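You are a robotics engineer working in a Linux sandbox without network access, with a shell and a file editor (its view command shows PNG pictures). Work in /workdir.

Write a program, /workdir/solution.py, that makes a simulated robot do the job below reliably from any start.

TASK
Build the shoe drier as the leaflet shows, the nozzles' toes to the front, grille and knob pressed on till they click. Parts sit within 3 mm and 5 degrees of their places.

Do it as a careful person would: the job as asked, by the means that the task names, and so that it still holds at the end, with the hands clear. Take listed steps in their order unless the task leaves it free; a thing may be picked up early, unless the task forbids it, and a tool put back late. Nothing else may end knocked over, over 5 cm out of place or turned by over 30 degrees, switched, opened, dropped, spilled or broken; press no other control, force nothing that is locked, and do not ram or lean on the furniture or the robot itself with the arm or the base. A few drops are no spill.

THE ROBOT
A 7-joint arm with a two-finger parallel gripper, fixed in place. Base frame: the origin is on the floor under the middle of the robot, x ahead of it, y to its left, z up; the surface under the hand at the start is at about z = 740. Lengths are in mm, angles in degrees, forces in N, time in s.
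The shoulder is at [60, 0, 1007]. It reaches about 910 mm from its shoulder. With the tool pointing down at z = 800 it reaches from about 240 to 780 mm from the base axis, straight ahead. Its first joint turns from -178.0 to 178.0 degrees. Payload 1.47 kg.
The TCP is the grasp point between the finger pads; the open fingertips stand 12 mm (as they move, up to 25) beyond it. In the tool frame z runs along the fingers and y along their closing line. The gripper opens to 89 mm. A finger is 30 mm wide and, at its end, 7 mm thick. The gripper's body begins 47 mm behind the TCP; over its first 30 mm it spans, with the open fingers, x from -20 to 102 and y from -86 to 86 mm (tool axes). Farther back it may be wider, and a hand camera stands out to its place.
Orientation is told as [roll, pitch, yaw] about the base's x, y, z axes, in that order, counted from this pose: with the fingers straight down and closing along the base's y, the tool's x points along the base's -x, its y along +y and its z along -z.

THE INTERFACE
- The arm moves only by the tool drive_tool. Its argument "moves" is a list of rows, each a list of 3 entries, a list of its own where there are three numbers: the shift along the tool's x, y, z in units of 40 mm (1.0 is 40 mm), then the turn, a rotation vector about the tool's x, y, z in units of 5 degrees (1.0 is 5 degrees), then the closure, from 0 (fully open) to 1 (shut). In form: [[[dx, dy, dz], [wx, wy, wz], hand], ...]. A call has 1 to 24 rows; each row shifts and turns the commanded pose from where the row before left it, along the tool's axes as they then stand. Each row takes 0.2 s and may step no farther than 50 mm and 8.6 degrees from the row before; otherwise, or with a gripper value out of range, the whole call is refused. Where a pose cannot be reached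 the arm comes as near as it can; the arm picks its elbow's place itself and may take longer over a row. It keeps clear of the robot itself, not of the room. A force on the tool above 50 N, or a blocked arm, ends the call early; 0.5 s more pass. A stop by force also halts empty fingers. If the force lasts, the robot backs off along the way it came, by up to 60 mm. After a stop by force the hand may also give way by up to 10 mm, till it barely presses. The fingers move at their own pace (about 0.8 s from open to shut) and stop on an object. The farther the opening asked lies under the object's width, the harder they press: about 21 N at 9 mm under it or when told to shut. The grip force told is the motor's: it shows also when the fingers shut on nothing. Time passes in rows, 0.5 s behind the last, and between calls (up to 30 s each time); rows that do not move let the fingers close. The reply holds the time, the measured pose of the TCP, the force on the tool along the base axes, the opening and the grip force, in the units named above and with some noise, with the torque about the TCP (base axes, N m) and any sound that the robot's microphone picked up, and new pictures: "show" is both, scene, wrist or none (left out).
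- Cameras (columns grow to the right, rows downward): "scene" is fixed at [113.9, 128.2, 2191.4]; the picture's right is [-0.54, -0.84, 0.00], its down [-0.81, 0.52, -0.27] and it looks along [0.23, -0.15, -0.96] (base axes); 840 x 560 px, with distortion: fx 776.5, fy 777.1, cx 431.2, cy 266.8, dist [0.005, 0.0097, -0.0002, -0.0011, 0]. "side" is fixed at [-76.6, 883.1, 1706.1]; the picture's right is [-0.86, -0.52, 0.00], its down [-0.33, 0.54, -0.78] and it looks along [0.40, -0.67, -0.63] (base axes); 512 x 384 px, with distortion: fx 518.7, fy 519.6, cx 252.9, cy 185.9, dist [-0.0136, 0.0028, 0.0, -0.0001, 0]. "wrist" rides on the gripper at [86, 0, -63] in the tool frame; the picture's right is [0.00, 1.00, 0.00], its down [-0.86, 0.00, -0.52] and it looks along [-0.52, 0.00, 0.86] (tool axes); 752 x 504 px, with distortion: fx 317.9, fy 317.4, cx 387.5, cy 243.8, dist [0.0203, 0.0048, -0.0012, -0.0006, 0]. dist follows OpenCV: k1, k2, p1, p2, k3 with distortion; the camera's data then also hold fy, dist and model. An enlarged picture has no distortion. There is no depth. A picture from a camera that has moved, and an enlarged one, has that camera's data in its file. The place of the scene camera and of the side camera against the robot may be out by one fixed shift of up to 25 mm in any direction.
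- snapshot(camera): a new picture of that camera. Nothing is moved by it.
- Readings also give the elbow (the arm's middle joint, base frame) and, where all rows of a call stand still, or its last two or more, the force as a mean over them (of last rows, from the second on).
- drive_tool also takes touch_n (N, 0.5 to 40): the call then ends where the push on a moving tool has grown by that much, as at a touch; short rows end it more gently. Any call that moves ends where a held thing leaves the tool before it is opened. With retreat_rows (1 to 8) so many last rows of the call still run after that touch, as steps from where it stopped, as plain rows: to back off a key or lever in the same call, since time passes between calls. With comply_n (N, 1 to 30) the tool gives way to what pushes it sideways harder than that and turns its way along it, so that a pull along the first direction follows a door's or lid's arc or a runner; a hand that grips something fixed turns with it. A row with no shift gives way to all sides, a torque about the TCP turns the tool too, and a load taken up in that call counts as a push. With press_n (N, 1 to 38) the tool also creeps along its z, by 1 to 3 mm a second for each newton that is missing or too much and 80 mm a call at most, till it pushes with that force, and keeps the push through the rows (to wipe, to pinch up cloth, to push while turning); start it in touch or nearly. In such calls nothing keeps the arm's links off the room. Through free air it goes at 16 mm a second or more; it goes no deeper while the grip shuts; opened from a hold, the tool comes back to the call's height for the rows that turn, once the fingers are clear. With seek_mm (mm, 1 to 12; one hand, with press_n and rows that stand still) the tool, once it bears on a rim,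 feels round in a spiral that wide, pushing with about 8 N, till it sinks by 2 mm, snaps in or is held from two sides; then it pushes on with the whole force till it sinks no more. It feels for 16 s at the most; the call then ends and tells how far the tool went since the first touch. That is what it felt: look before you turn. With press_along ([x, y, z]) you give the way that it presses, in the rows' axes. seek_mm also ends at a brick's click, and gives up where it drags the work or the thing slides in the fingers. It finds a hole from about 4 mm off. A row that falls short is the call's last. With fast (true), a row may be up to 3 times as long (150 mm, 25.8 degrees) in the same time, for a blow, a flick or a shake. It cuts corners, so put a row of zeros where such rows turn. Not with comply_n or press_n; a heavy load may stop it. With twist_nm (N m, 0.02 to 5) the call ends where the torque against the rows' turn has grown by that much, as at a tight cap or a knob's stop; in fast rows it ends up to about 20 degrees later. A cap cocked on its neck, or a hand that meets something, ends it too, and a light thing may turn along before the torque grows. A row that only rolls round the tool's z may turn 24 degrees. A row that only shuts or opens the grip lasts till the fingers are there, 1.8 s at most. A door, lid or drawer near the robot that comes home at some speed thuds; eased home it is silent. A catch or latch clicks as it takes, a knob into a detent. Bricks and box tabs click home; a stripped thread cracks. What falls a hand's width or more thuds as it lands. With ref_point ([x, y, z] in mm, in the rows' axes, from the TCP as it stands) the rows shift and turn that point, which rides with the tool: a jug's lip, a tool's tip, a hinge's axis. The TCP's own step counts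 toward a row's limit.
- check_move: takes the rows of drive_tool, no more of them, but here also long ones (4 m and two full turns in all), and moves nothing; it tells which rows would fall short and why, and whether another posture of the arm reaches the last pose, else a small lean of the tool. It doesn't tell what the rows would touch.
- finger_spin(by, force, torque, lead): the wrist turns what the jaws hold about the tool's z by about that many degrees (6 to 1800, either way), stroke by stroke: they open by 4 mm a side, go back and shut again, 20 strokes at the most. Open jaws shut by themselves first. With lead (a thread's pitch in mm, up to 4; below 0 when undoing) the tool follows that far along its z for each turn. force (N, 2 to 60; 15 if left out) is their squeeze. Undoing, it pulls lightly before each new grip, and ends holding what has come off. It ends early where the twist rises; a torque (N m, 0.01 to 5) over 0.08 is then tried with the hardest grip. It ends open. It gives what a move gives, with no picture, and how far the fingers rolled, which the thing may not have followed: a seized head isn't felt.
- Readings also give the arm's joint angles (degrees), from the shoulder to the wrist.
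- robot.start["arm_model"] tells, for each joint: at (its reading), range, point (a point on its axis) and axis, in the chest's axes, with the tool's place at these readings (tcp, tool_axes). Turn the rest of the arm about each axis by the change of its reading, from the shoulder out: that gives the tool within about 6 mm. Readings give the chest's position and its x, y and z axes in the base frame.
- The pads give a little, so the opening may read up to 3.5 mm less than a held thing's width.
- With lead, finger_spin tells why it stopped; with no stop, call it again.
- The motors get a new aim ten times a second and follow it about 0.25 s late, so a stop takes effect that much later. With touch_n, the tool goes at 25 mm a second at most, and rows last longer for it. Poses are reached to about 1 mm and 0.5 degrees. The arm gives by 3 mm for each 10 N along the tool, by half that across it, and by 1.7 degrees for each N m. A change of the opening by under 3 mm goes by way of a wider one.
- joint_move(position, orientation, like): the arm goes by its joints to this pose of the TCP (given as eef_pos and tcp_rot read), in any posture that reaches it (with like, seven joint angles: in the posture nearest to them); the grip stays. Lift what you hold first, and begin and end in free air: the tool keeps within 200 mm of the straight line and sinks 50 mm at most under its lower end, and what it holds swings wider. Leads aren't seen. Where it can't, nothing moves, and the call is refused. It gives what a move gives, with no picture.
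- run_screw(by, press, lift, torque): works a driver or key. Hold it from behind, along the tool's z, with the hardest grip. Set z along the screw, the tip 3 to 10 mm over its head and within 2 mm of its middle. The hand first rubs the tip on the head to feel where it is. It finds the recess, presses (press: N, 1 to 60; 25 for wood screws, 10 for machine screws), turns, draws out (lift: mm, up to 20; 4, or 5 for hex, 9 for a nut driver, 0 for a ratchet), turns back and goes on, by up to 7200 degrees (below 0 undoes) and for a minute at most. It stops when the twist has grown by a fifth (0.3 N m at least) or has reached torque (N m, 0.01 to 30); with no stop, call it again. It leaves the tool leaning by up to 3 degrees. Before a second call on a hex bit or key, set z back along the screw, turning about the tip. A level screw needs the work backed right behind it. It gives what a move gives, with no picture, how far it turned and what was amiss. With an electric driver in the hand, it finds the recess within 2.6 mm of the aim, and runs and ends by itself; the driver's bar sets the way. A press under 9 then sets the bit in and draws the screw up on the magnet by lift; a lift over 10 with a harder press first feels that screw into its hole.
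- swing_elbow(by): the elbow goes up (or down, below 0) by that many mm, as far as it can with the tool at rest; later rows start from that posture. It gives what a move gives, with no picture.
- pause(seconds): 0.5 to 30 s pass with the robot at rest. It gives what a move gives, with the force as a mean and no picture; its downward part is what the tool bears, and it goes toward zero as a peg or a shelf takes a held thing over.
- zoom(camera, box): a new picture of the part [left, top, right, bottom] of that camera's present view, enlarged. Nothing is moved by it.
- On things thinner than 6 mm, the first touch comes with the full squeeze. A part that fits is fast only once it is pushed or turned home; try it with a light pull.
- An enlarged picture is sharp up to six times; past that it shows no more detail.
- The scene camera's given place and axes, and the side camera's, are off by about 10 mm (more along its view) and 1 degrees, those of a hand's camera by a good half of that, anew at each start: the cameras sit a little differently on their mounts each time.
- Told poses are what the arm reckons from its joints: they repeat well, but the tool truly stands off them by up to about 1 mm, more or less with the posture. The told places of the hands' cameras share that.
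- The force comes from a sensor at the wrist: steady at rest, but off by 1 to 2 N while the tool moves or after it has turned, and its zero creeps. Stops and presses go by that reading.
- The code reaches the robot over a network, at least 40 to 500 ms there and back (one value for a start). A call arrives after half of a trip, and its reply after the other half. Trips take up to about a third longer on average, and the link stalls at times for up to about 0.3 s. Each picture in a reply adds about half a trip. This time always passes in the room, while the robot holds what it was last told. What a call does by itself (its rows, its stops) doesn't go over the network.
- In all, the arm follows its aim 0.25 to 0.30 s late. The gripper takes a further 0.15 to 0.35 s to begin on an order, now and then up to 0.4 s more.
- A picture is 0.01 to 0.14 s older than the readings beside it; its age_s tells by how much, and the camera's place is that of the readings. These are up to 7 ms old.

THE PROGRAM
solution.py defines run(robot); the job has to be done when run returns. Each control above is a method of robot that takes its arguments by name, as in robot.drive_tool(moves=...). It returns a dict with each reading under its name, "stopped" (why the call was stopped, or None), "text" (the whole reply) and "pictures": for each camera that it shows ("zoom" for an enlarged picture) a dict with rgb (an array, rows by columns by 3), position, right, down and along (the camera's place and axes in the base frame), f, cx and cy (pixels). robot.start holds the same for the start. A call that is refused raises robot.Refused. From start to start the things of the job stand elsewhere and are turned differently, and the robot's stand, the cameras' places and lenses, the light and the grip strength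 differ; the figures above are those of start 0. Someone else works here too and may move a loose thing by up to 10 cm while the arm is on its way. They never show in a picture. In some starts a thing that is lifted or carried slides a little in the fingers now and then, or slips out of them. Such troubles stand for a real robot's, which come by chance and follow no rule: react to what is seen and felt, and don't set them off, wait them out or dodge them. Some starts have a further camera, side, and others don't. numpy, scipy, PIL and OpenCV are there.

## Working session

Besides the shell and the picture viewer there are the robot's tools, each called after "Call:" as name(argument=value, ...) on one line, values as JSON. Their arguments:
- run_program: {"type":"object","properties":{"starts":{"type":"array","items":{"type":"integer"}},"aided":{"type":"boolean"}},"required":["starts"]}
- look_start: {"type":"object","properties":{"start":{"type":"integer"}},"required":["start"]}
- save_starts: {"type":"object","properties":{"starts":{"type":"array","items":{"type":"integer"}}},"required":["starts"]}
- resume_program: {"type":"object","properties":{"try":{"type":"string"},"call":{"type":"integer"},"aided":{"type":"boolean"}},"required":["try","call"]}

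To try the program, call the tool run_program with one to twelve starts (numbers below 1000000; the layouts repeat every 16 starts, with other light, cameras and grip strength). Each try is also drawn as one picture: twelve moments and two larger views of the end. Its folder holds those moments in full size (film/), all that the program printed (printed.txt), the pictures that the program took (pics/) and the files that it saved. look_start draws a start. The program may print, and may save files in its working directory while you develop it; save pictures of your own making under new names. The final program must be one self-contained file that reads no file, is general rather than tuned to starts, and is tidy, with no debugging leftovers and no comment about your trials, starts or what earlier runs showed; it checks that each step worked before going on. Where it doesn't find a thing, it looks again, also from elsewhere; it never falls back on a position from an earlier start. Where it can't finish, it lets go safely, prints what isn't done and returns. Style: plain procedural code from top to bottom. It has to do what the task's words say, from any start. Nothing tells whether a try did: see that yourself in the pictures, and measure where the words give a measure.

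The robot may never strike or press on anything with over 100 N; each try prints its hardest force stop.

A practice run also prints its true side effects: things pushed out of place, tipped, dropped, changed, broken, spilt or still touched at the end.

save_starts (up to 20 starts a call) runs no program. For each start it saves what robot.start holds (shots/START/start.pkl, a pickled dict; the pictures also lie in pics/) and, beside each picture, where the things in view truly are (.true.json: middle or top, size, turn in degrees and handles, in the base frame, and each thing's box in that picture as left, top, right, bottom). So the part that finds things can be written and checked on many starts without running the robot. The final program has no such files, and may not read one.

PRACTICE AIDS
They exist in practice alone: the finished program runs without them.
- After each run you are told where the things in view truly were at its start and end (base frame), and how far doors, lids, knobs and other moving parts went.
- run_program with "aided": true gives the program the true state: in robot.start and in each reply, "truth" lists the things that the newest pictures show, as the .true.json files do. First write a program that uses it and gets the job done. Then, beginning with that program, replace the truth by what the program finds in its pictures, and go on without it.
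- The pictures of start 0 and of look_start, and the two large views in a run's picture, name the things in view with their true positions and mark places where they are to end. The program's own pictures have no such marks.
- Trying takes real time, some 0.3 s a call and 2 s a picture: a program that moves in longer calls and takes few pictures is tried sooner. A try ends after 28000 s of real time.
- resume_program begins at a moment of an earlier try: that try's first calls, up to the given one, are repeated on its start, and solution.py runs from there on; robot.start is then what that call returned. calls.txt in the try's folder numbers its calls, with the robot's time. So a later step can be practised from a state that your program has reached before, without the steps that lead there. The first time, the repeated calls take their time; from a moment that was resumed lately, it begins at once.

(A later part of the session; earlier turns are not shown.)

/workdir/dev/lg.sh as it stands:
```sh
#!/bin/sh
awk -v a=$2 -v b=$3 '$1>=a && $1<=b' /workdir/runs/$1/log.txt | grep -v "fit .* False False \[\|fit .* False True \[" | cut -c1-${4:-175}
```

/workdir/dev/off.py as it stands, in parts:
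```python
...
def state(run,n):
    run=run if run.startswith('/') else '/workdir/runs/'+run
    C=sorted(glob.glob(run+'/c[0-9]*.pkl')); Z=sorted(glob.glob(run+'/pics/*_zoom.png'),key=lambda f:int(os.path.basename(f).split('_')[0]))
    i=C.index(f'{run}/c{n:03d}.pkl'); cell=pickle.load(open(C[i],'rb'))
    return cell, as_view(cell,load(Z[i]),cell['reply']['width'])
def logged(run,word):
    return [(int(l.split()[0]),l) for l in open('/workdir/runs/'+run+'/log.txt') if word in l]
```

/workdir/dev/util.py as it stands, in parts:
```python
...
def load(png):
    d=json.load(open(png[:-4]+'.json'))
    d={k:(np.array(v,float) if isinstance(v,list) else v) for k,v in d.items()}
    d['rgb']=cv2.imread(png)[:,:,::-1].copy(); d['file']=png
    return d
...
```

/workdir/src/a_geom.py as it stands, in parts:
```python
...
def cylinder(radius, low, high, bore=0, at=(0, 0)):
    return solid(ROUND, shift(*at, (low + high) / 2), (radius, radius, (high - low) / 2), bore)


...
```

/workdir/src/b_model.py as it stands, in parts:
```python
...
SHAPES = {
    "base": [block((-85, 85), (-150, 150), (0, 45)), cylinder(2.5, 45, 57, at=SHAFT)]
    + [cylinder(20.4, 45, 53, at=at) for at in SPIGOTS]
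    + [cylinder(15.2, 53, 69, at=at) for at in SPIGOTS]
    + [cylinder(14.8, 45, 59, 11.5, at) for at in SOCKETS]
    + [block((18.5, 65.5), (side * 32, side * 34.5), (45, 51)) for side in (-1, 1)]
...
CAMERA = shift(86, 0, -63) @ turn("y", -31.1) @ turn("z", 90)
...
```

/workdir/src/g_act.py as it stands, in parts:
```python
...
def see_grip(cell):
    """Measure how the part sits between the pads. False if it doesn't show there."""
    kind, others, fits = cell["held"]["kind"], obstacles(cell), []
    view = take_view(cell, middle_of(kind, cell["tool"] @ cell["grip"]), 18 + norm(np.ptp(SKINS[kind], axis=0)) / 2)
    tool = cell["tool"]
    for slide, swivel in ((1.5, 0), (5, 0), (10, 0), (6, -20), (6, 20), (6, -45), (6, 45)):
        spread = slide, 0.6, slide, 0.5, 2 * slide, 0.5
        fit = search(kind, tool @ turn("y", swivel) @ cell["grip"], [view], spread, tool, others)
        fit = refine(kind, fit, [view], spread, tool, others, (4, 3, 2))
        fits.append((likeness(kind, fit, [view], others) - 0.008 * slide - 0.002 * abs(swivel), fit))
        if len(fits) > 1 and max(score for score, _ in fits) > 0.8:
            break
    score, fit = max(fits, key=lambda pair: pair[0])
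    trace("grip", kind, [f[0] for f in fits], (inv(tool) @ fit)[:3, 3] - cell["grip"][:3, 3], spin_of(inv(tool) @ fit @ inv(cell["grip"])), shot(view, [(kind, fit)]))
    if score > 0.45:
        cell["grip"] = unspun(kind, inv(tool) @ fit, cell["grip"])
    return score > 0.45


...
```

```bash
cd /workdir; python - <<'E'
p='src/g_act.py'; s=open(p).read()
s=s.replace("for slide, swivel in ((1.5, 0), (5, 0),","for slide, swivel in ((0.2, 0), (1.5, 0), (5, 0),")
s=s.replace("- 0.008 * slide - 0.002 * abs(swivel), fit))","- 0.025 * np.sqrt(slide) - 0.002 * abs(swivel), fit))")
s=s.replace("if len(fits) > 1 and max","if len(fits) > 2 and max")
open(p,'w').write(s)
E
sh dev/lg.sh 013_start27 30 60 200 | grep -v "fit [^f]"; cd dev; (OMP_NUM_THREADS=1 python t19.py 013 filter grille knob cartridge riser| sort -k2,2 -s > a.txt &  OMP_NUM_THREADS=1 python t19.py 013 nozzle collar | sort -k2,2 -s > b.txt; wait); cat a.txt b.txt | sed 's/  */ /g'
```

```text
 35   54.0 fit filter True 0.72 True False [442.87 250.38 757.76] [0. 0. 1.]
 35   54.0 SURVEY 10 {}
 35   54.0 PLAN 0 filter [442.86 250.35 748.76] 1.15 12.00 False
 39   92.9 see filter 0.95 [-1.43  1.06  0.  ] 0.00 s001.jpg
 43   99.3 closed 40.10 40.00 [-0.1   0.48 -0.19] [ 0.12 -0.09  0.07] [0.50 0.10 1.00] 28.00
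 45  101.4 grip filter [0.96 0.94] [-0.83 -1.08 -0.91] [ 0.71 -0.53 -0.4 ] s002.jpg
 47  106.2 grip filter [0.89 0.94] [0.76 0.18 0.71] [-0.52  2.09  0.01] s003.jpg
 48  106.2 seat base 1.00 111 [-0.69 -0.17  0.2 ] [ 0.07 -0.08  0.06] s004.jpg
 50  110.8 lowered [0.44 0.73 6.05] [-0.30 -0.20 0.50] True
 53  113.5 grip filter [0.89 0.87] [-0.57 -0.24 -0.78] [ 0.63 -2.12  0.19] s005.jpg
 54  113.5 seat base 1.00 103 [-0.79 -0.19  0.07] [0.06 0.06 0.14] s006.jpg
 56  118.0 lowered [ 0.71 -0.22  6.16] [0.40 0.10 0.30] True
 57  122.2 STOPPED stopped in row 8: it sank and bears again, or is held from two sides; the commanded pose is now the measured one
 57  122.2 sought -0.07
 60  125.8 see filter 0.93 [-1.54  0.46 -0.  ] 0.00 s007.jpg
 60  125.8 LEFT 0 1.61 0.21
 60  125.8 PLAN 1 grille [388.26 130.89 750.45] 4.09 0.00 False
17 cartridge 0.96 [-0. -0. -0.] [0.84 0.9 0.88] [-0.8 -0.5 1.7] [0.1 2.5 0.5] | [0.93 0.9 0.88] [-0.1 0.1 -0.1] [-0.2 -0.3 0.1]
17 cartridge 1.0 [-0. -0. 0.] [0.87 0.91 0.89] [-0.7 -0.5 1.7] [0.1 2.3 0.6] | [0.92 0.9 0.87] [ 0.1 0.1 -0.2] [-0.2 0.1 -0.5]
20 cartridge 0.98 [-0. 0. -0.] [0.96 0.94 0.92] [-0. -0.6 -0.1] [-0.2 0.4 0.2] | [0.89 0.87 0.85] [ 0. 0. -0.] [-0. 0. -0.2]
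20 cartridge 0.93 [-0. -0. -0.] [0.93 0.94 0.92] [-0.4 -0.5 0.6] [-0.3 1.6 0.6] | [0.92 0.9 0.87] [-0.1 0.1 0.2] [0. 0.1 0.2]
23 cartridge 0.89 [-0. 0. -0.] [0.84 0.85 0.83] [-0.6 -0.5 0.9] [-0. 2.1 0.3] | [0.8 0.78 0.76] [ 0.1 0. -0.1] [-0. 0.2 0.4]
23 cartridge 0.81 [0. 0. 0.] [0.87 0.87 0.84] [ 0. -0.4 -0.1] [-0.4 0.9 0.5] | [0.8 0.78 0.76] [-0.1 -0.1 0.2] [0.2 0.3 0.3]
27 cartridge 0.76 [ 0.1 -0. -0. ] [0.75 0.86 0.84] [-0.5 -0.8 1. ] [0.2 2.3 0.6] | [0.82 0.82 0.81] [ 0. 0.1 -0.1] [-0.1 0.1 -0.1]
27 cartridge 0.99 [-0. -0. -0.] [0.86 0.85 0.83] [ 0.6 -0.8 -0. ] [-0.2 1.1 0.2] | [0.86 0.82 0.8 ] [-0.2 0.1 0.1] [ 0.1 -0. 0.4]
31 cartridge 0.99 [-0.1 0. -0. ] [0.85 0.96 0.92] [-0.6 0.6 1. ] [-0.1 2.1 0.5] | [0.91 0.9 0.87] [ 0.1 0.1 -0.3] [-0.2 -0.3 -0.5]
31 cartridge 0.93 [-0. 0. -0.] [0.9 0.93 0.9 ] [-0.2 0.6 0.6] [ 0.1 1.8 -0.1] | [0.92 0.9 0.87] [-0. 0. 0.] [-0.1 -0.2 0.1]
34 cartridge 0.8 [-0. 0. -0.] [0.82 0.76 0.76] [-0.1 -0.2 0.2] [0.6 0.3 0.1] | [0.82 0.78 0.75] [0. 0.1 0.2] [-0.1 0.7 -0.1]
34 cartridge 0.88 [0. 0. 0.] [0.78 0.81 0.78] [-1. -0.1 1.4] [0.2 1.9 0. ] | [0.83 0.82 0.79] [-0.1 -0. 0. ] [ 0. -0.3 0.1]
35 cartridge 0.98 [-0. 0. -0.] [0.96 0.94 0.92] [ 0.1 -0.2 0.1] [-0. 1.2 -0.8] | [0.94 0.92 0.91] [-0.3 0.1 0.2] [-0. -0.1 -0.3]
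35 cartridge 0.93 [-0. -0. 0.] [0.86 0.91 0.87] [-0.9 -0.2 1.5] [0.1 2.7 0.7] | [0.92 0.9 0.88] [-0. 0. -0.2] [-0.1 -0.1 -0.3]
48 cartridge 0.94 [ 0. -0. 0.] [0.9 0.9 0.87] [0.2 0.2 0.1] [ 0.1 0.3 -0.5] | [0.82 0.78 0.76] [-0. 0.1 0.2] [-0.2 0.5 -0.3]
48 cartridge 0.95 [ 0. 0. -0.] [0.91 0.87 0.85] [0.4 0.2 0.1] [-0. 1.1 0.1] | [0.89 0.87 0.84] [-0.1 0. 0.1] [ 0.2 0.3 -0. ]
17 filter 1.0 [-0. 0. -0.] [0.98 0.96 0.94] [-0.3 -0.3 0.1] [-0.3 1. -0. ] | [0.99 0.97 0.94] [ 0.1 0. -0. ] [-0. 0.3 -0.1]
20 filter 0.98 [ 0. 0. -0.] [0.99 0.97 0.94] [ 0.2 -0.6 -0.3] [0.3 0. 0. ] | [0.94 0.93 0.9 ] [-0.2 -0. 0.2] [ 0.1 -0.1 -0. ]
23 filter 1.0 [-0.5 0. -0.1] [0.97 0.95 0.93] [-0.1 -0.3 0.1] [-0.4 -0.5 0.1] | [0.87 0.85 0.83] [-0. -0.1 0. ] [ 0.1 0.2 -0.1]
27 filter 0.81 [-0.1 -0. 0. ] [0.79 0.93 0.94] [ 0.9 -1. -2.4] [ 0.4 0.2 -0.5] | [0.9 0.88 0.85] [ 0.1 -0. 0.1] [ 0.2 -0.1 0. ]
31 filter 0.94 [0. 0. 0.] [0.99 0.97 0.94] [ 0.1 0.7 -0.2] [0.1 0.3 0.1] | [0.98 0.96 0.94] [ 0.3 0.1 -0.2] [-0. 0.3 -0. ]
34 filter 0.96 [-0.4 0. -0.3] [0.87 0.96 0.93] [ 2.5 0.1 -0.6] [-0.3 3. -0.2] | [0.98 0.96 0.93] [-0.1 -0.2 -0.1] [ 0.5 -0.1 0.3]
35 filter 0.99 [-0. 0. 0.] [0.99 0.97 0.94] [ 0. -0.2 -0.1] [ 0.2 -0.1 0. ] | [0.99 0.97 0.94] [ 0.1 0.1 -0. ] [0. 0.2 0. ]
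48 filter 1.0 [-0. -0. 0.] [0.96 0.96 0.93] [-0.1 0.1 0. ] [ 0.4 -0. 0.1] | [0.91 0.87 0.85] [0. 0. 0.] [-0.3 -0.1 -0.2]
17 grille 0.99 [-0. 0. 0.] [0.96 0.94 0.92] [-0.1 -0.4 0.3] [ 0.1 -0.1 -0. ] | [0.93 0.91 0.88] [-0.2 -0. 0.2] [-0.2 -0.1 -0.1]
20 grille 0.98 [ 0. -0. 0.] [0.89 0.88 0.84] [-0.2 -0.5 0.2] [-0.1 -0. -0.1] | [0.82 0.8 0.77] [-0.1 0. 0.2] [-0.2 -0. -0.1]
20 grille 0.99 [-0. 0. -0.] [0.92 0.9 0.87] [ 0. -0.7 0. ] [ 0.4 -0.1 -0. ] | [0.81 0.78 0.75] [0.1 0. 0. ] [-0.3 -0. -0.2]
23 grille 0.97 [-0. -0. 0.] [0.89 0.86 0.83] [ 0. -0.6 0. ] [-0.1 -0.2 -0.3] | [0.8 0.78 0.75 0.72 0.7 0.7 0.34 0.57] [ 0.2 0.2 -0. ] [ 0. 0. -0.1]
27 grille 0.99 [-0. -0. 0.] [0.94 0.92 0.89] [-0.2 -0.8 0.1] [-0.2 -0.3 -0.1]
27 grille 0.98 [-0. 0. 0.] [0.91 0.9 0.87] [-0.2 -0.8 0.1] [-0.3 -0.3 -0.4] | [0.82 0.81 0.79] [ 0.1 0. -0.1] [0.1 0. 0.1]
31 grille 0.99 [ 0. -0. -0.] [0.98 0.96 0.94] [-0.3 0.8 -0.1] [-0.1 0. 0.2] | [0.88 0.86 0.83] [-0.1 -0. 0.1] [ 0.2 -0.4 0. ]
34 grille 0.95 [ 0. -0. 0.] [0.83 0.8 0.78] [ 0.1 0. -0.2] [-0.5 0.2 -0.1] | [0.72 0.7 0.68 0.66 0.63 0.46 0.35 0.28] [-0. -0. 0.1] [ 0.1 -0.1 0.1]
35 grille 1.0 [0. 0. 0.] [0.96 0.94 0.92] [0.1 0. 0.3] [-0.1 -0.2 -0.1] | [0.9 0.88 0.86] [-0.2 -0. 0.1] [ 0.1 0. -0. ]
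48 grille 0.99 [-0. 0. 0.] [0.9 0.88 0.86] [-0.1 0.3 0.2] [-0.3 -0.3 0.2] | [0.86 0.84 0.82] [ 0.1 0.1 -0.1] [-0.2 0. -0.1]
17 knob 1.0 [-0. 0. 0.] [0.96 0.94 0.94] [-0.4 -0.4 0.3] [-0.5 -0.1 -0.4] | [0.89 0.88 0.86] [-0. -0.1 0.2] [-0.3 0.1 -0.2]
20 knob 0.99 [ 0.1 -0. -0. ] [0.96 0.93 0.9 ] [-0.2 -0.3 -0.2] [-1.2 -0.6 -0.7] | [0.81 0.84 0.83] [-1.3 0. 1.2] [-0.2 -1.3 -0.5]
23 knob 1.0 [-0. 0. -0.] [0.9 0.9 0.88] [-0.1 -0.3 0.3] [-1. -0.5 -0.1] | [0.85 0.86 0.85] [-0.9 -0. 0.9] [ 0.3 -1.3 0.1]
27 knob 0.94 [ 0. -0. 0.] [0.82 0.82 0.79] [-0.6 -0.7 -0.1] [-0.2 -0.2 -0. ] | [0.84 0.83 0.82] [-0.3 -0.1 0.3] [-0.2 0. -0. ]
31 knob 0.97 [ 0. 0. -0.] [0.93 0.89 0.85] [-0.4 0.9 0.3] [-0.3 -1. 0.4] | [0.9 0.88 0.85] [-0.3 -0. 0.4] [ 0.1 0. -0.2]
34 knob 0.97 [ 0.1 0. -0. ] [0.84 0.87 0.85] [-1.2 -0.2 1.2] [ 0.6 -2.3 -0.1] | [0.86 0.83 0.83] [-0.1 -0. 0.3] [ 0.4 0.3 -0.3]
35 knob 0.99 [0. 0. 0.] [0.9 0.89 0.88] [-0.5 -0. 0.2] [-0. -0.7 0.8] | [0.9 0.88 0.85] [-0.2 -0.1 0.4] [-0.2 -0.6 -0.2]
48 knob 1.0 [-0. 0. 0.] [0.99 0.94 0.93] [-0.3 0.3 0. ] [ 0.1 -0.4 1.2] | [0.85 0.85 0.82] [-0.4 -0. -0. ] [0.2 0.1 0.5]
17 riser 1.0 [-0. 0. 0.] [0.97 0.94 0.91] [-0.4 -0.6 0. ] [ 0.3 -0.1 -0.6] | [0.97 0.95 0.92] [0. 0. 0.] [-0. 0. -0.1]
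17 riser 1.0 [-0. 0. -0.] [0.95 0.93 0.91] [ 0.2 -0.5 0. ] [ 0.1 0.2 -0.1] | [0.93 0.91 0.88] [-0. 0.1 0. ] [-0.1 0. -0.2]
20 riser 1.0 [-0. -0. -0.] [0.93 0.91 0.88] [-0. 0. 0.1] [-0.8 -0.1 0.1] | [0.91 0.88 0.86] [ 0.3 0. -0.2] [-0. 0.1 0.9]
20 riser 1.0 [0. 0. 0.] [0.97 0.95 0.93] [-0.2 0.3 0.1] [-1. -0.1 0.2] | [0.97 0.95 0.92] [ 0.1 -0. -0.1] [0. 0. 0.1]
23 riser 1.0 [ 0. -0. 0.] [0.93 0.91 0.88] [ 0.2 -0.6 -0.1] [ 0.2 0. -0.2] | [0.88 0.86 0.84] [ 0.1 0. -0.1] [-0. -0. 0.4]
23 riser 0.79 [-0. 0. -0.] [0.79 0.77 0.75 0.73 0.74 0.34 0.22 0.25] [ 0.6 -0.5 0.1] [ 0.9 -0.2 1.2] | [0.78 0.78 0.74 0.66 0.67 0.71 0.2 0.15] [0.5 0.5 0.3] [ 1.5 -0.5 -1.4]
23 riser 0.95 [ 0. -0. -0.] [0.94 0.93 0.9 ] [-0.4 -0.3 1. ] [ 0.2 0.5 -0.3] | [0.8 0.76 0.75 0.72 0.7 0.88] [14. -0.2 14.6] [ 0.2 18.7 0.1]
27 riser 1.0 [-0. 0. 0.] [0.88 0.85 0.83] [-0.2 -1.3 -0. ] [ 0.7 -0.1 -0.4] | [0.97 0.95 0.92] [ 0.2 0. -0.1] [-0.1 0.1 0.1]
27 riser 1.0 [-0. -0. 0.] [0.93 0.91 0.88] [-0.2 -0.7 -0.1] [-0.2 -0.1 -0.9] | [0.96 0.94 0.91] [0.1 0.1 0. ] [-0.1 0.1 -0.4]
31 riser 1.0 [0. 0. 0.] [0.95 0.93 0.91] [ 0.1 0.1 -0. ] [ 0.9 -0.1 -0.1] | [0.92 0.9 0.87] [ 0.1 0.1 -0. ] [-0.1 0.1 -0.3]
31 riser 1.0 [0. 0. 0.] [0.9 0.87 0.85] [-0.1 0.9 0.1] [-0.1 -0. 0.1] | [0.94 0.92 0.9 ] [0. 0. 0.] [-0. 0. 0.2]
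34 riser 0.99 [0. 0. 0.] [0.86 0.84 0.83] [-0.4 -0.1 0.2] [ 0.1 -0.2 0.1] | [0.95 0.93 0.9 ] [ 0.1 0. -0. ] [-0. 0.1 0.1]
34 riser 0.99 [-0. -0. 0.] [0.82 0.8 0.77] [ 0. -0.2 0.4] [ 0.3 -0.3 0.8] | [0.87 0.85 0.82] [ 0. -0. 0.] [0. 0. 0.2]
35 riser 1.0 [-0. -0. 0.] [0.96 0.95 0.92] [-0. 0.7 -0. ] [-0.9 -0.3 0.5] | [0.91 0.9 0.88] [ 0.1 -0.2 -0. ] [0.2 0.1 0.3]
35 riser 0.99 [-0. 0. 0.] [0.99 0.97 0.94] [-0.6 -0.1 0.5] [ 0.3 -0.2 0. ] | [0.73 0.9 0.83] [1.8 0.2 3.1] [-0. 3.1 -0.2]
48 riser 1.0 [ 0. 0. -0.] [0.96 0.94 0.92] [-0.1 0.3 -0.3] [-0.1 -0. 0.6] | [0.93 0.91 0.89] [ 0.1 0. -0.1] [-0. 0. -0.1]
48 riser 0.99 [0. 0. 0.] [0.9 0.88 0.85] [ 0.4 -0. -0.2] [ 0.4 -0. -0.5] | [0.9 0.88 0.86] [ 0.2 0.2 -0. ] [-0.1 0.1 -0. ]
17 collar 0.99 [ 0. 0. -0.] [0.98 0.97 0.94] [-0.1 -0.3 0.3] [-0. -0.2 -1.1] | [0.97 0.95 0.92] [-0.1 -0. 0.1] [ 0. -0.1 0.1]
17 collar 0.98 [-0. -0. 0.] [0.98 0.96 0.93] [-0. -0.3 0.4] [-0. -0.2 -0.3] | [0.98 0.96 0.94] [-0.1 -0. 0.1] [-0. -0.2 0.1]
17 collar 0.99 [-0. 0. 0.] [0.97 0.95 0.93] [ 0.1 -0.6 -0.6] [ 0.9 -0.1 -0.6] | [0.93 0.91 0.89] [ 0.6 0.1 -0. ] [-0.3 -0.3 -0. ]
17 collar 0.85 [ 0. -0. -0.] [0.97 0.96 0.93] [-0.3 -0.3 0.4] [-0.1 0.2 0.9] | [0.99 0.97 0.94] [-0.1 -0. 0.1] [-0.1 -0.1 -0.4]
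20 collar 0.99 [-0. -0. 0.] [0.93 0.91 0.89] [-0.3 -0.5 0.2] [-0. -0.3 0.7] | [0.95 0.93 0.9 ] [-0.1 -0. 0.1] [-0.1 -0.2 -0.1]
20 collar 0.98 [ 0. 0. -0.] [0.95 0.94 0.92] [-0.3 -0.6 0.1] [ 0.6 -0.1 -0.1] | [0.89 0.87 0.85] [-0.2 0. 0.1] [-0.1 -0.2 0.3]
20 collar 1.0 [-0. 0. 0.] [0.98 0.97 0.94] [ 0.5 -0.4 -0.2] [-0. 0.4 -1.7] | [0.99 0.97 0.94] [-0. 0. -0.] [-0.1 0. -0.3]
20 collar 0.99 [ 0. -0. 0.] [0.95 0.94 0.91] [-0.1 -0.5 0.3] [ 0.2 -0.2 -0.6] | [0.97 0.95 0.92] [-0.1 -0. 0.1] [ 0. -0.1 -0.1]
23 collar 0.99 [ 0. -0. 0.] [0.94 0.92 0.9 ] [-0.5 -0.4 -0. ] [-0.1 -0.2 0. ] | [0.87 0.85 0.83] [ 0.1 -0. -0. ] [-0.1 -0.1 -0.1]
23 collar 0.95 [ 0. -0. 0.] [0.98 0.95 0.93] [-0.3 -0.4 0.2] [0.3 0. 0.3] | [0.88 0.86 0.84] [ 0. -0. 0.] [ 0. -0.2 0.1]
23 collar 0.95 [-0. -0. -0.] [0.97 0.95 0.92] [ 0. -0.5 -0. ] [ 0.5 -0.1 -0.3] | [0.97 0.95 0.92] [-0.1 -0. 0.1] [ 0.2 0. -0.5]
23 collar 0.96 [0. 0. 0.] [0.94 0.92 0.89] [-0.1 -0.4 -0. ] [-0.1 -0.1 -0.2] | [0.89 0.88 0.85] [-0.1 0.1 0.1] [-0.3 -0. 0. ]
27 collar 0.97 [-0. -0. 0.] [0.93 0.91 0.89] [-0.3 -0.8 0.2] [ 0. -0.3 -0.5] | [0.94 0.92 0.9 ] [ 0. 0. -0.1] [-0.1 -0.1 0.2]
27 collar 1.0 [-0. -0. 0.] [0.96 0.94 0.92] [-0.3 -0.8 0.1] [ 0.1 -0.4 0.1] | [0.95 0.93 0.91] [ 0. -0.1 0. ] [-0.1 -0. 0.2]
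27 collar 0.99 [-0. -0. -0.] [0.97 0.95 0.92] [-0.4 -0.9 -0.1] [ 0.4 -0.4 -0.5] | [0.94 0.92 0.9 ] [ 0.1 0. -0. ] [-0.1 0.1 0.2]
27 collar 0.95 [ 0. -0. 0.] [0.95 0.93 0.92] [-0.4 -0.8 0. ] [0.1 0. 0.2] | [0.83 0.83 0.79] [ 0.1 -0. -0.1] [ 0.1 -0. -0.5]
31 collar 0.99 [-0. 0. -0.] [0.98 0.96 0.94] [-0.3 0.8 -0.2] [-0.1 -0.2 -0.3] | [0.98 0.96 0.93] [-0.1 0. 0.1] [ 0.1 -0.2 -0.1]
31 collar 0.99 [ 0. 0. -0.] [0.98 0.96 0.93] [0.1 0.7 0.1] [-0. -0.5 -0.2] | [0.95 0.93 0.91] [ 0.1 0. -0. ] [ 0. 0. -0.1]
31 collar 0.98 [ 0. -0. 0.] [0.99 0.97 0.94] [-0.3 0.8 -0.3] [-0. -0.1 -0.5] | [0.95 0.93 0.91] [-0. -0. 0.] [ 0.1 -0.1 -0.3]
31 collar 0.99 [-0. -0. -0.] [0.96 0.93 0.94] [-0.6 0.7 -0.3] [-0.1 -0.3 0.7] | [0.99 0.97 0.94] [-0.2 -0. 0.2] [ 0.2 -0.2 0.1]
34 collar 0.95 [-0. 0. -0.] [0.86 0.84 0.81] [-0.3 -0.1 0.3] [ 0.2 -0.3 0.1] | [0.86 0.85 0.82] [-0. 0. 0.] [-0.3 -0.1 0.6]
34 collar 0.99 [-0. -0. 0.] [0.87 0.85 0.84] [-0.5 -0.1 0.1] [ 0.1 -0.4 -0.2] | [0.85 0.83 0.81] [-0.1 -0. 0.1] [ 0.1 -0.1 0.3]
34 collar 0.9 [-0. 0. -0.] [0.69 0.76 0.69 0.67 0.65 0.72 0.3 0.62] [-0.3 -0. 0.2] [-0.1 -0.4 0.2] | [0.96 0.94 0.91] [-0. -0. -0.] [ 0. -0. 0.]
34 collar 0.97 [-0. 0. -0.] [0.92 0.9 0.87] [0.1 0. 0.1] [-0.6 -0.5 0.4] | [0.99 0.97 0.94] [ 0.1 -0.1 -0.1] [ 0.1 -0. 0.1]
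35 collar 0.99 [-0. -0. 0.] [0.95 0.93 0.91] [-0.4 -0. 0.4] [-0.1 -0.4 -0.2] | [0.97 0.95 0.92] [-0.2 -0. 0.2] [-0.2 -0.2 0.4]
35 collar 0.97 [-0. -0. 0.] [0.96 0.95 0.92] [0.1 0.1 0.3] [-1.4 2.3 -0.1] | [0.97 0.95 0.92] [-0. -0.1 0.1] [ 0. 0.1 -0.5]
35 collar 0.93 [ 0. -0. -0.] [0.96 0.94 0.91] [-0.3 -0.1 0.3] [ 0.1 -0.3 -0.2] | [0.96 0.93 0.9 ] [-0.1 -0. 0.1] [ 0.1 -0.2 -0.1]
35 collar 0.83 [0. 0. 0.] [0.96 0.96 0.89] [-0.1 -0. 0.1] [-0.1 -0.4 0.6] | [0.99 0.97 0.94] [-0.1 -0. 0. ] [0.1 0.1 0. ]
48 collar 0.99 [0. 0. 0.] [0.94 0.92 0.9 ] [-0.2 0.2 0.1] [-0.1 -0.1 0.6] | [0.96 0.94 0.92] [-0.1 -0. 0.1] [-0.1 -0.3 0.1]
48 collar 1.0 [0. 0. 0.] [0.92 0.9 0.87] [-0. 0.2 -0.2] [ 0.5 -0.4 0.4] | [0.94 0.92 0.89] [ 0. -0.1 -0. ] [ 0.3 -0. -0.1]
48 collar 0.98 [-0. 0. 0.] [0.92 0.95 0.88] [-0.2 0.2 -0.4] [ 0.1 -0.4 0.2] | [0.92 0.9 0.87] [ 0.2 0. -0.2] [-0. 0. -0.]
48 collar 0.98 [-0. -0. -0.] [0.99 0.97 0.94] [0.4 0.2 0. ] [ 0. 0.1 -0.3] | [0.99 0.97 0.94] [ 0.4 -0. -0.3] [ 0.4 0.9 -0.4]
17 nozzle 0.96 [ 0. -0. -0.] [0.94 0.93 0.91] [-0.6 -0.5 0.4] [0.2 0.1 0.5] | [0.9 0.9 0.86] [ 0.1 0. -0. ] [0.1 0. 0.2]
17 nozzle 0.95 [-0. -0. -0.] [0.91 0.89 0.87] [-0.3 -0.4 0.5] [-0. 0.3 -0.3] | [0.95 0.93 0.91] [-0.2 -0. 0.1] [ 0.2 -0. 0. ]
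17 nozzle 0.94 [-0. 0. 0.] [0.95 0.93 0.91] [-0.6 -0.3 0.3] [ 0.1 -0.2 0.5] | [0.64 0.86 0.81] [ 1.2 -0.2 0.9] [0.3 5. 0.5]
17 nozzle 0.95 [-0. 0. -0.] [0.9 0.9 0.87] [-0.5 -0.3 0.4] [ 0.3 -0.3 -0.3] | [0.85 0.81 0.74] [0.2 0. 0.1] [-0.5 0.4 0. ]
20 nozzle 0.98 [-0. -0. 0.] [0.96 0.94 0.92] [-0.1 -0.4 0.5] [-0.2 -0.1 0.4] | [0.91 0.89 0.87] [-0. -0. 0.1] [ 0.3 0.1 -0.7]
20 nozzle 0.99 [ 0. -0. 0.] [0.85 0.84 0.81] [-0.3 -0.4 0.3] [-0.3 -0.3 0.2] | [0.92 0.89 0.86] [-0.1 0.1 0.2] [-0.2 0.4 -0.5]
20 nozzle 0.95 [0. 0. 0.] [0.94 0.93 0.9 ] [-0.5 -0.1 0.1] [-0.4 -0.1 -0.6] | [0.82 0.8 0.75] [-0.1 0.1 0.1] [-0.3 -0. -0.1]
20 nozzle 0.96 [-0. 0. -0.] [0.92 0.88 0.85] [-0. -0.5 0.3] [-0.2 0. 0.8] | [0.86 0.85 0.81] [-0.1 0. 0. ] [ 0. -0. -0.5]
23 nozzle 0.96 [0. 0. 0.] [0.87 0.87 0.85] [-0.6 -0.3 0.8] [-0.6 0.5 -0. ] | [0.65 0.72 0.7 0.67 0.44 0.65 0.4 0.35] [ 1.8 -0.2 -0.5] [ 0.6 3.1 -0.6]
23 nozzle 0.96 [-0. 0. -0.] [0.88 0.88 0.84] [-0.3 -0.4 0. ] [-0.2 -0.1 0.2] | [0.88 0.88 0.85] [-0.1 0. 0.1] [-0.2 0.1 -0.1]
23 nozzle 0.96 [-0. -0. -0.] [0.88 0.86 0.83] [ 0.2 0.4 -0.1] [-0.7 0.3 0.3] | [0.81 0.79 0.75] [ 0.2 -0. 0. ] [ 0.1 0.2 -0.1]
23 nozzle 0.79 [-0. 0. -0.] [0.72 0.7 0.69 0.64 0.43 0.63 0.39 0.34] [-1.5 -0.8 0.1] [ 0.2 -1.3 -0.1] | [0.82 0.8 0.76] [-0.4 0.5 0.4] [-1.1 -0.1 -0. ]
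27 nozzle 0.91 [-0. 0. -0.] [0.89 0.91 0.89] [-0.4 -0.8 0.3] [0.2 0.3 0. ] | [0.68 0.84 0.83] [1.3 0.1 0.1] [-0.3 3.2 0.1]
27 nozzle 0.84 [0. 0. 0.] [0.85 0.88 0.83] [-0.8 -0.5 0.2] [ 0.1 -1. -0.2] | [0.85 0.83 0.8 ] [0.1 0.1 0. ] [-0.9 0.2 0.2]
27 nozzle 0.85 [0. 0. 0.] [0.92 0.9 0.87] [-0.1 -0.8 0. ] [ 0.6 -0.1 -0.2] | [0.79 0.76 0.73 0.69 0.69 0.64 0.47 0.39] [ 0.3 0. -0.1] [-0.6 0.3 0.8]
27 nozzle 0.9 [-0. 0. -0.] [0.77 0.82 0.79] [-1.2 -0.5 1.4] [0.2 0.1 0.6] | [0.88 0.85 0.82] [ 0.2 -0. -0.1] [-0.6 0.1 -0.1]
31 nozzle 0.98 [-0. 0. -0.] [0.86 0.87 0.86] [-0.1 0.6 0.4] [-0.1 0.3 -0.1] | [0.91 0.89 0.86] [ 0.1 0. -0.1] [-0.1 -0.1 -0.1]
31 nozzle 0.98 [-0. -0. 0.] [0.93 0.91 0.89] [-0.5 0.7 0.4] [-0.1 0. -0.1] | [0.86 0.82 0.79] [-0.1 -0. 0.1] [ 0.1 0.1 -0. ]
31 nozzle 0.98 [-0. 0. 0.] [0.85 0.82 0.82] [0.1 0.8 0.3] [-0.4 0.3 0. ] | [0.78 0.89 0.84] [ 1.4 -0.2 -0.3] [-0.2 3.1 -0.3]
31 nozzle 0.96 [-0. 0. -0.] [0.85 0.85 0.81] [-0.2 0.7 0.4] [-0.4 0.2 -0.5] | [0.85 0.83 0.81] [0. 0.1 0. ] [-0.1 0.1 0.2]
34 nozzle 0.95 [0. 0. 0.] [0.77 0.79 0.7 0.67 0.59 0.65 0.35 0.32] [-0.7 0.2 0.8] [-0.5 0. -0.1] | [0.84 0.82 0.81] [ 0.1 -0.1 -0. ] [0.4 0.1 0.3]
34 nozzle 0.96 [ 0. -0. -0.] [0.84 0.85 0.83] [-0.6 -0. 0.8] [ 0.1 0.3 -0.4] | [0.71 0.69 0.67 0.72 0.61 0.44 0.33 0.57] [ 0. 0. -0.] [-0.2 -0. -0.1]
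34 nozzle 0.89 [0. 0. 0.] [0.73 0.71 0.68 0.66 0.64 0.64 0.24 0.27] [-0.4 -0.1 0.1] [ 0.3 -0.6 -0. ] | [0.83 0.82 0.79] [-0.1 0.1 0.4] [-0.2 0.3 0.1]
34 nozzle 0.78 [-0.3 -0. 0. ] [0.59 0.78 0.63 0.62 0.63 0.58 0.05 0.27] [ 0.9 -0.7 -2.1] [-0.4 3.4 -0.4] | [0.73 0.7 0.76 0.72 0.63 0.6 0.13 0.23] [-0.1 -0.3 0.7] [ 0.2 -0.8 -0.2]
34 nozzle 0.94 [-0. 0. 0.] [0.87 0.91 0.84] [-0.3 -0.1 0.8] [ 0.1 1. -0.1] | [0.9 0.87 0.86] [0. 0.2 0.1] [-0.3 0.2 -0.1]
34 nozzle 0.78 [-1.1 -0. 0.9] [0.79 0.78 0.79 0.76 0.75 0.71 0.31 0.15] [0.2 0.2 0.3] [ 0.2 0.4 -0.3] | [0.8 0.77 0.78] [-0.3 -0. 0.4] [ 0.1 -0.1 -0. ]
35 nozzle 0.96 [-0. -0. 0.] [0.95 0.93 0.88] [-0.2 -0. 0.3] [-0.3 -0.1 0.2] | [0.91 0.89 0.86] [-0.3 -0. 0.2] [ 0.1 -0.2 -0.1]
35 nozzle 0.98 [-0. 0. -0.] [0.89 0.88 0.86] [-0.5 0.1 0.2] [-0.2 -0.5 -1. ] | [0.88 0.85 0.81] [0.2 0. 0. ] [-0.7 0.5 0.2]
35 nozzle 0.93 [-0. 0. -0.] [0.95 0.9 0.89] [-0.3 -0.2 0.4] [ 0.2 0. -0.5] | [0.88 0.89 0.84] [-0.5 -0.1 0.2] [ 0. -0.4 0.2]
35 nozzle 0.86 [ 0. -0. 0.] [0.67 0.86 0.83] [-1.6 -0.5 1.7] [ 0.4 0.3 -0.1] | [0.93 0.9 0.86] [0. 0.1 0. ] [-0.2 0. 0.1]
48 nozzle 0.95 [0. 0. 0.] [0.86 0.83 0.8 ] [-0.1 0.2 0.3] [0. 0. 0.7] | [0.88 0.86 0.83] [ 0.2 0.1 -0.1] [ 0.2 0.1 -0.6]
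48 nozzle 0.95 [0. 0. 0.] [0.92 0.89 0.87] [-0.4 0.2 0.4] [-0.3 -0.8 -0.3] | [0.78 0.76 0.74 0.72 0.68 0.36 0.36 0.65] [-0.1 0.1 0. ] [-0.3 0. -0.3]
48 nozzle 0.98 [ 0. 0. -0.] [0.87 0.84 0.82] [0.1 0.4 0.1] [-0.4 0. 1. ] | [0.79 0.76 0.73 0.71 0.68 0.63 0.5 0.42] [ 0.1 -0.1 -0. ] [ 0.2 0. -0.2]
48 nozzle 0.96 [ 0. 0. -0.] [0.88 0.86 0.83] [-0. 0.2 0.3] [-0.1 0.1 0.2]
48 nozzle 0.77 [ 0. -0. 0.] [0.5 0.67 0.64 0.54 0.57 0.57 0.26 0.55] [0.3 0.5 1.3] [ 0.1 -1.3 0.5]
48 nozzle 0.72 [ 0. -0. 0.] [0.75 0.87 0.83] [-1.5 1.3 2.7] [-0.4 -4. -0. ]
48 nozzle 0.72 [-0.1 -0. -0.6] [0.72 0.8 0.77 0.75 0.61 0.71 0.05 0.21] [ 1.4 0.9 -0.1] [ 0.6 -0.7 0. ]
48 nozzle 0.97 [ 0. -0. -0.] [0.87 0.93 0.9 ] [-0.4 0.2 0.6] [-0.1 1.8 0. ]
```

```bash
cd /workdir/dev; cat > t20.py <<'E'
import off, sys
from off import *
off.shot=lambda *a,**k:''
last=[None]
off.trace=lambda *a: last.__setitem__(0,a)
kind=sys.argv[1]; D=[]
for run in sorted(glob.glob('/workdir/runs/013*')):
    run=os.path.basename(run); L=[l.split() for l in open('/workdir/runs/'+run+'/log.txt')]
    for i,l in enumerate(L):
        if l[2]=='closed' and L[i-1][2]=='see' and L[i+1][2]=='grip' and L[i+1][3]==kind and L[i+2][2]=='grip':
            D.append((*state(run,int(L[i+1][0])),state(run,int(L[i+2][0]))[1]))
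for p in eval(sys.argv[2]):
    SHAPES[kind]=[cylinder(*p)]; out=[]
    for c,v2,v3 in D:
        for v in (v2,v3):
            c2=dict(c); c2['tool']=v['told']@inv(CAMERA); off.take_view=lambda *a: v
            see_grip(c2); a=last[0]; out.append([a[2][0],max(a[2]),a[3][0],a[3][2],a[4][1]])
    print(kind,p,np.mean(out,0),np.std(out,0)[2:])
E
export OMP_NUM_THREADS=1; python t20.py cartridge "[(10.9,2,43.7),(10.9,1.5,43.7),(10.9,1,43.7),(10.8,1,43.6),(10.8,0.4,43.6),(10.7,1.5,43.7)]" & python t20.py knob "[(15,.3,17.2),(14.8,.3,17.2),(14.8,0,17.2),(14.8,.3,17.6),(14.6,.3,17.6),(15,0,17.6)]"; wait
```

```text
knob (15, 0.3, 17.2) [ 0.88  0.89 -0.79  0.57 -1.16] [0.51 0.55 0.79]
knob (14.8, 0.3, 17.2) [ 0.88  0.9  -0.33  0.12 -1.57] [0.3  0.33 0.91]
knob (14.8, 0, 17.2) [ 0.86  0.89 -0.83  0.46 -2.05] [0.34 0.4  0.74]
knob (14.8, 0.3, 17.6) [ 0.85  0.88 -0.9   0.87 -1.93] [0.4  0.44 0.91]
knob (14.6, 0.3, 17.6) [ 0.84  0.88 -0.17  0.16 -2.07] [0.41 0.34 1.12]
knob (15, 0, 17.6) [ 0.83  0.89 -1.59  1.51 -1.47] [0.94 0.88 1.42]
cartridge (10.9, 2, 43.7) [ 0.86  0.88 -0.25  0.48  1.21] [0.42 0.56 0.76]
cartridge (10.9, 1.5, 43.7) [ 0.86  0.88 -0.68  0.56  0.78] [0.47 0.61 0.83]
cartridge (10.9, 1, 43.7) [ 0.86  0.88 -1.11  0.75  0.58] [0.62 0.77 0.85]
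cartridge (10.8, 1, 43.6) [ 0.88  0.89 -0.61  0.14  0.23] [0.39 0.43 0.49]
cartridge (10.8, 0.4, 43.6) [ 0.87  0.89 -0.86  0.34  0.22] [0.7  0.58 0.54]
cartridge (10.7, 1.5, 43.7) [ 0.89  0.89 -0.09 -0.01  0.57] [0.3  0.31 0.45]
```

```bash
cd /workdir/dev; export OMP_NUM_THREADS=1; python t20.py knob "[(14.85,.6,16.9),(14.9,.8,17),(14.8,.8,17.2)]" & python - <<'E'
from off import *
for run in ('013_start34','013_start48','013_start35','013_start23','013_start27'):
    for n,l in logged(run,'grip nozzle'):
        c=pickle.load(open(f'/workdir/runs/{run}/c{n:03d}.pkl','rb')); P=c['held']['pose']
        if P[2,2]<.8: print(run[-2:],n,P[2,:3],(P[2,3]-c['bench'][2,3]).round(1),c['span'],c['reply']['width'],(inv(c['grip'])[:3,3]).round(),inv(c['grip'])[:3,2])
E
wait; grep -n -E "PLAN 1[5-8]|FAILED|closed|thud" ../runs/013_start48/log.txt | tail -42 | cut -c1-150
```

```text
34 406 [ 0.18 -0.98  0.03] 16.0 26 21.1 [ 32. -15.  58.] [0. 1. 0.]
34 409 [ 0.18 -0.98  0.03] 16.0 26 21.1 [ 31. -16.  58.] [0.06 1.   0.02]
34 425 [ 0.17 -0.98 -0.04] 18.1 76 71.9 [ 12. -15.  50.] [ 0.21  0.82 -0.53]
34 427 [ 0.17 -0.98 -0.04] 18.1 76 71.9 [ 11. -15.  51.] [ 0.22  0.81 -0.54]
48 501 [ 0.28 -0.96  0.08] 15.4 76 72.9 [ 11. -15.  51.] [ 0.26  0.71 -0.66]
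48 507 [ 0.28 -0.96  0.08] 15.4 76 72.9 [ 10. -14.  53.] [ 0.28  0.68 -0.67]
48 530 [ 0.11 -0.99  0.06] 18.0 76 71.9 [ 11. -15.  51.] [ 0.26  0.71 -0.66]
48 535 [ 0.11 -0.99  0.06] 18.0 76 71.9 [ 11. -15.  53.] [ 0.28  0.66 -0.69]
48 585 [ 0.16 -0.99  0.04] 16.1 76 71.9 [ 11. -15.  52.] [ 0.31  0.57 -0.76]
48 611 [ 0.18 -0.98 -0.04] 18.2 76 71.9 [ 12. -15.  50.] [ 0.22  0.82 -0.54]
knob (14.85, 0.6, 16.9) [ 0.9   0.91  0.19 -0.28 -1.04] [0.28 0.38 0.58]
knob (14.9, 0.8, 17) [ 0.9   0.91  0.17 -0.09 -0.91] [0.15 0.37 0.58]
knob (14.8, 0.8, 17.2) [ 0.91  0.91  0.18  0.02 -0.88] [0.23 0.27 0.42]
101:150  296.4 closed 53.50 54.00 [ 0.41 -0.04  0.17] [ 0.  -0.1 -0.3] [0.10 0.00 -0.10] 28.20
110:168  329.8 closed 52.10 54.00 [0.42 0.78 0.94] [ 0.3 -0.6  0.3] [0.20 -0.30 0.90] 26.40
118:181  356.9 FAILED
121:191  373.2 FAILED
124:200  388.7 FAILED
127:210  407.4 FAILED
130:220  423.2 FAILED
134:235  449.3 closed 52.80 54.00 [-0.05  0.31 -0.12] [-0.12 -0.05  0.18] [0.30 0.00 0.80] 27.50
142:248  476.0 FAILED
145:258  492.9 FAILED
149:273  516.7 closed 54.10 54.00 [-0.18  0.3   0.38] [ 0.12  0.11 -0.2 ] [0.40 -0.30 0.60] 27.90
158:291  553.8 closed 35.30 36.00 [-0.22 -0.12  1.  ] [ 0.24  0.07 -0.12] [-0.10 0.00 0.30] 27.80
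160:294  560.4 FAILED
167:317  601.4 closed 35.60 36.00 [-0.17 -0.4   0.65] [-0.  -0.1  0.2] [0.10 -0.10 0.00] 27.70
176:335  635.0 closed 36.00 36.00 [0.72 0.25 0.31] [-0.2  0.2  0.3] [0.10 -0.20 0.10] 28.30
185:353  669.1 closed 36.00 36.00 [-0.06  0.45  0.52] [ 0.  -0.   0.2] [-0.10 0.00 0.30] 28.00
194:371  698.7 closed 35.60 36.00 [0.11 0.83 0.02] [ 0.1 -0.   0.3] [0.10 -0.10 0.30] 27.70
203:389  732.1 closed 35.60 36.00 [-0.07 -0.2   0.43] [-0.2  0.2 -0. ] [-0.10 -0.10 0.50] 28.00
212:407  764.4 closed 34.60 36.00 [ 0.58 -0.2   0.47] [-0.28 -0.   -0.1 ] [-0.10 -0.20 0.00] 28.00
219:417  779.6 PLAN 15 nozzle [ 576.77 -274.96  750.06] 0.07 0.00 False
221:425  793.9 closed 35.60 36 [ 0.01  0.09 -0.63] [ 0.3  -0.1   0.14] [-0.50 -0.30 0.20] 27.60
228:435  811.2 PLAN 16 nozzle [ 461.93 -275.1   750.06] 0.12 0.00 False
230:443  827.1 closed 35.60 36 [ 0.43 -0.08  0.5 ] [ 0.2 -0.4  0.1] [-0.10 0.40 0.40] 27.60
237:453  842.4 PLAN 17 nozzle [ 577.26 -384.03  750.06] 0.12 0.00 False
239:461  856.5 closed 35.60 36 [ 0.1  -0.84  1.47] [-0.1   0.1  -0.27] [0.50 0.30 0.70] 27.90
246:471  873.7 PLAN 18 nozzle [ 462.31 -384.46  750.06] 0.18 0.00 False
248:479  889.9 closed 35.60 36 [-0.03 -0.35  0.67] [ 0.3   0.   -0.25] [0.10 0.00 0.50] 26.30
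251:482  896.3 SOUND [heard: thud]
252:482  896.3 FAILED
255:491  912.2 PLAN 18 nozzle [ 664.16 -318.23  765.49] 14.01 49.03 True
257:499  936.1 closed 72.90 76 [0.35 0.4  0.18] [ 0.09  0.02 -0.15] [0.40 0.40 -0.20] 28.10
259:503  946.0 FAILED
264:520  979.1 PLAN 18 nozzle [603.7  181.25 768.06] 12.00 49.03 True
266:528 1006.0 closed 71.90 76 [-0.17 -0.24 -0.03] [-0.28  0.03  0.34] [0.30 -0.30 0.10] 22.20
268:531 1013.8 FAILED
277:547 1045.7 NO PLAN 18
281:575 1106.0 PLAN 18 nozzle [508.59 257.32 766.13] 11.16 40.58 True
283:583 1136.7 closed 71.90 76 [ 0.23 -0.2   0.66] [ 0.11  0.07 -0.2 ] [0.10 0.20 0.10] 21.40
285:586 1143.4 FAILED
291:600 1166.8 PLAN 18 nozzle [502.43 252.75 764.43] 13.97 57.87 True
293:609 1192.0 closed 71.90 76 [ 0.44 -0.08 -0.39] [-0.03  0.3   0.17] [-0.20 0.00 0.10] 22.30
296:613 1202.6 FAILED
```

```bash
cd /workdir; sh dev/lg.sh 013_start48 479 640 150 | grep -v " fit "; sh dev/lg.sh 013_start34 394 460 150| grep -v -E " fit |INSPECT"
```

```text
479  889.9 closed 35.60 36 [-0.03 -0.35  0.67] [ 0.3   0.   -0.25] [0.10 0.00 0.50] 26.30
481  892.0 grip nozzle [0.87 0.85] [0.06 0.25 0.19] [-0.21 -0.14  0.39] s098.jpg
482  896.3 STOPPED stopped in row 12: the held thing left the tool; the commanded pose is now the measured one
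482  896.3 SOUND [heard: thud]
482  896.3 FAILED
491  912.2 ROUND 3 {}
491  912.2 PLAN 18 nozzle [ 664.16 -318.23  765.49] 14.01 49.03 True
495  928.8 see nozzle 0.69 [1.1  0.36 0.  ] 1.94 s099.jpg
499  936.1 closed 72.90 76 [0.35 0.4  0.18] [ 0.09  0.02 -0.15] [0.40 0.40 -0.20] 28.10
501  938.0 grip nozzle [0.66 0.51 0.47 0.53 0.55 0.40 0.58] [0.2  0.46 1.16] [-0.51 -1.96  0.29] s100.jpg
503  946.0 FAILED
507  953.2 grip nozzle [0.59 0.58 0.51 0.57 0.56 0.30 0.53] [-0.14  0.17  0.19] [-0.31  0.32 -0.02] s101.jpg
508  955.8 lowered [ 3.16  0.94 15.28] [-0.10 0.30 -0.40] False
520  979.1 ROUND 3 {}
520  979.1 PLAN 18 nozzle [603.7  181.25 768.06] 12.00 49.03 True
524  998.4 see nozzle 0.68 [-0.13 -0.63 -0.01] 3.45 s102.jpg
528 1006.0 closed 71.90 76 [-0.17 -0.24 -0.03] [-0.28  0.03  0.34] [0.30 -0.30 0.10] 22.20
530 1008.1 grip nozzle [0.72 0.77 0.70 0.75 0.75 0.76 0.73] [-1.36  1.26  2.68] [-0.2  -3.43  0.04] s103.jpg
531 1013.8 FAILED
535 1021.5 grip nozzle [0.76 0.73 0.64 0.70 0.70 0.42 0.36] [-0.32  0.07  0.11] [-0.3  -0.62 -0.14] s104.jpg
536 1024.3 STOPPED stopped in row 7: the arm was blocked (forearm on something outside); the commanded pose is now the measured one
536 1024.3 lowered [ 7.06  0.42 36.45] [0.10 0.10 -0.50] True
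547 1045.7 ROUND 3 {}
547 1045.7 NO PLAN 18
554 1064.0 ROUND 3 {'nozzle': 1}
575 1106.0 SURVEY 10 {}
575 1106.0 PLAN 18 nozzle [508.59 257.32 766.13] 11.16 40.58 True
579 1129.1 see nozzle 0.70 [ 0.83 -0.06  0.  ] 0.70 s105.jpg
583 1136.7 closed 71.90 76 [ 0.23 -0.2   0.66] [ 0.11  0.07 -0.2 ] [0.10 0.20 0.10] 21.40
585 1138.8 grip nozzle [0.74 0.70 0.50 0.50 0.66 0.28 0.32] [-0.08  1.13  1.19] [ 0.62 -2.3   0.3 ] s106.jpg
586 1143.4 FAILED
600 1166.8 ROUND 3 {}
600 1166.8 PLAN 18 nozzle [502.43 252.75 764.43] 13.97 57.87 True
605 1184.2 see nozzle 0.91 [-0.66  0.11  3.79] 8.97 s107.jpg
609 1192.0 closed 71.90 76 [ 0.44 -0.08 -0.39] [-0.03  0.3   0.17] [-0.20 0.00 0.10] 22.30
611 1194.2 grip nozzle [0.93 0.92] [-0.18 -0.15  0.61] [0.17 2.04 0.21] s108.jpg
613 1202.6 STOPPED stopped in row 9: the held thing left the tool; the commanded pose is now the measured one
613 1202.6 FAILED
622 1215.3 ROUND 3 {}
623 1226.5 END cpu 190.25
396  679.4 see nozzle 0.95 [ 0.66  0.3  -0.  ] 0.00 s098.jpg
396  679.4 LEFT 17 0.73 0.12
396  679.4 PLAN 18 nozzle [ 592.54 -111.32  765.92] 23.77 90.00 True
400  692.1 see nozzle 0.77 [-0.43  0.76  0.  ] 0.19 s099.jpg
404  699.1 closed 21.10 26 [-0.55  0.04 -0.28] [0.07 0.02 0.29] [0.00 -0.10 0.10] 21.60
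406  701.1 grip nozzle [0.79 0.68 0.67 0.70 0.65 0.31 0.29] [ 0.83 -0.62 -2.57] [-0.2   3.79 -0.22] s100.jpg
409  709.8 grip nozzle [0.72 0.70 0.63 0.66 0.66 0.26 0.35] [-0.78 -0.72  2.01] [-0.46 -1.4  -0.75] s101.jpg
411  714.2 lowered [0.78 0.06 1.91] [0.00 -0.30 0.90] True
414  717.1 see nozzle 0.74 [ 0.95  1.03 -4.25] 5.61 s102.jpg
414  717.1 PLAN 18 nozzle [515.97 474.4  763.69] 14.06 57.87 True
419  729.2 see nozzle 0.88 [ 0.08 -2.26  4.33] 7.57 s103.jpg
423  736.3 closed 71.90 76 [ 0.55 -0.78 -0.05] [0.17 0.   0.23] [-0.10 -0.30 2.50] 27.80
425  738.3 grip nozzle [0.94 0.85] [-0.26 -0.15  0.67] [ 0.1   0.88 -0.02] s104.jpg
427  744.1 grip nozzle [0.89 0.86] [-0.56  0.43  0.69] [ 0.19  0.82 -0.52] s105.jpg
429  748.4 lowered [-0.5   0.2   0.52] [-0.30 -0.10 0.30] True
432  751.2 see nozzle 0.88 [-1.92 -0.14 -0.  ] 0.00 s106.jpg
432  751.2 PLAN 18 nozzle [488.63 330.14 749.93] 0.00 0.00 False
436  758.1 see nozzle 0.78 [ 0.51  0.91 -0.  ] 0.00 s107.jpg
440  764.1 closed 35.30 36 [0.26 0.16 1.07] [ 0.2 -0.   0.2] [0.10 -0.30 0.10] 27.10
442  766.1 grip nozzle [0.80 0.80] [-1.36  0.23  1.71] [ 0.22  0.46 -0.26] s108.jpg
444  771.1 grip nozzle [0.79 0.79 0.76 0.76 0.69 0.52 0.47] [-0.09  0.02 -0.03] [-0.05 -0.25 -0.23] s109.jpg
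445  771.1 seat riser 0.87 116 [-0.56  0.28 -0.32] [-0.07 -0.05  0.  ] s110.jpg
447  777.4 lowered [ 0.56  0.08 -1.37] [-0.30 -0.20 3.80] False
450  780.2 see nozzle 0.94 [ 1.88  0.22 -0.  ] 0.00 s111.jpg
450  780.2 LEFT 18 1.89 0.80
457  791.9 views [s112.jpg s113.jpg s114.jpg]
458  795.9 END cpu 117.64
```

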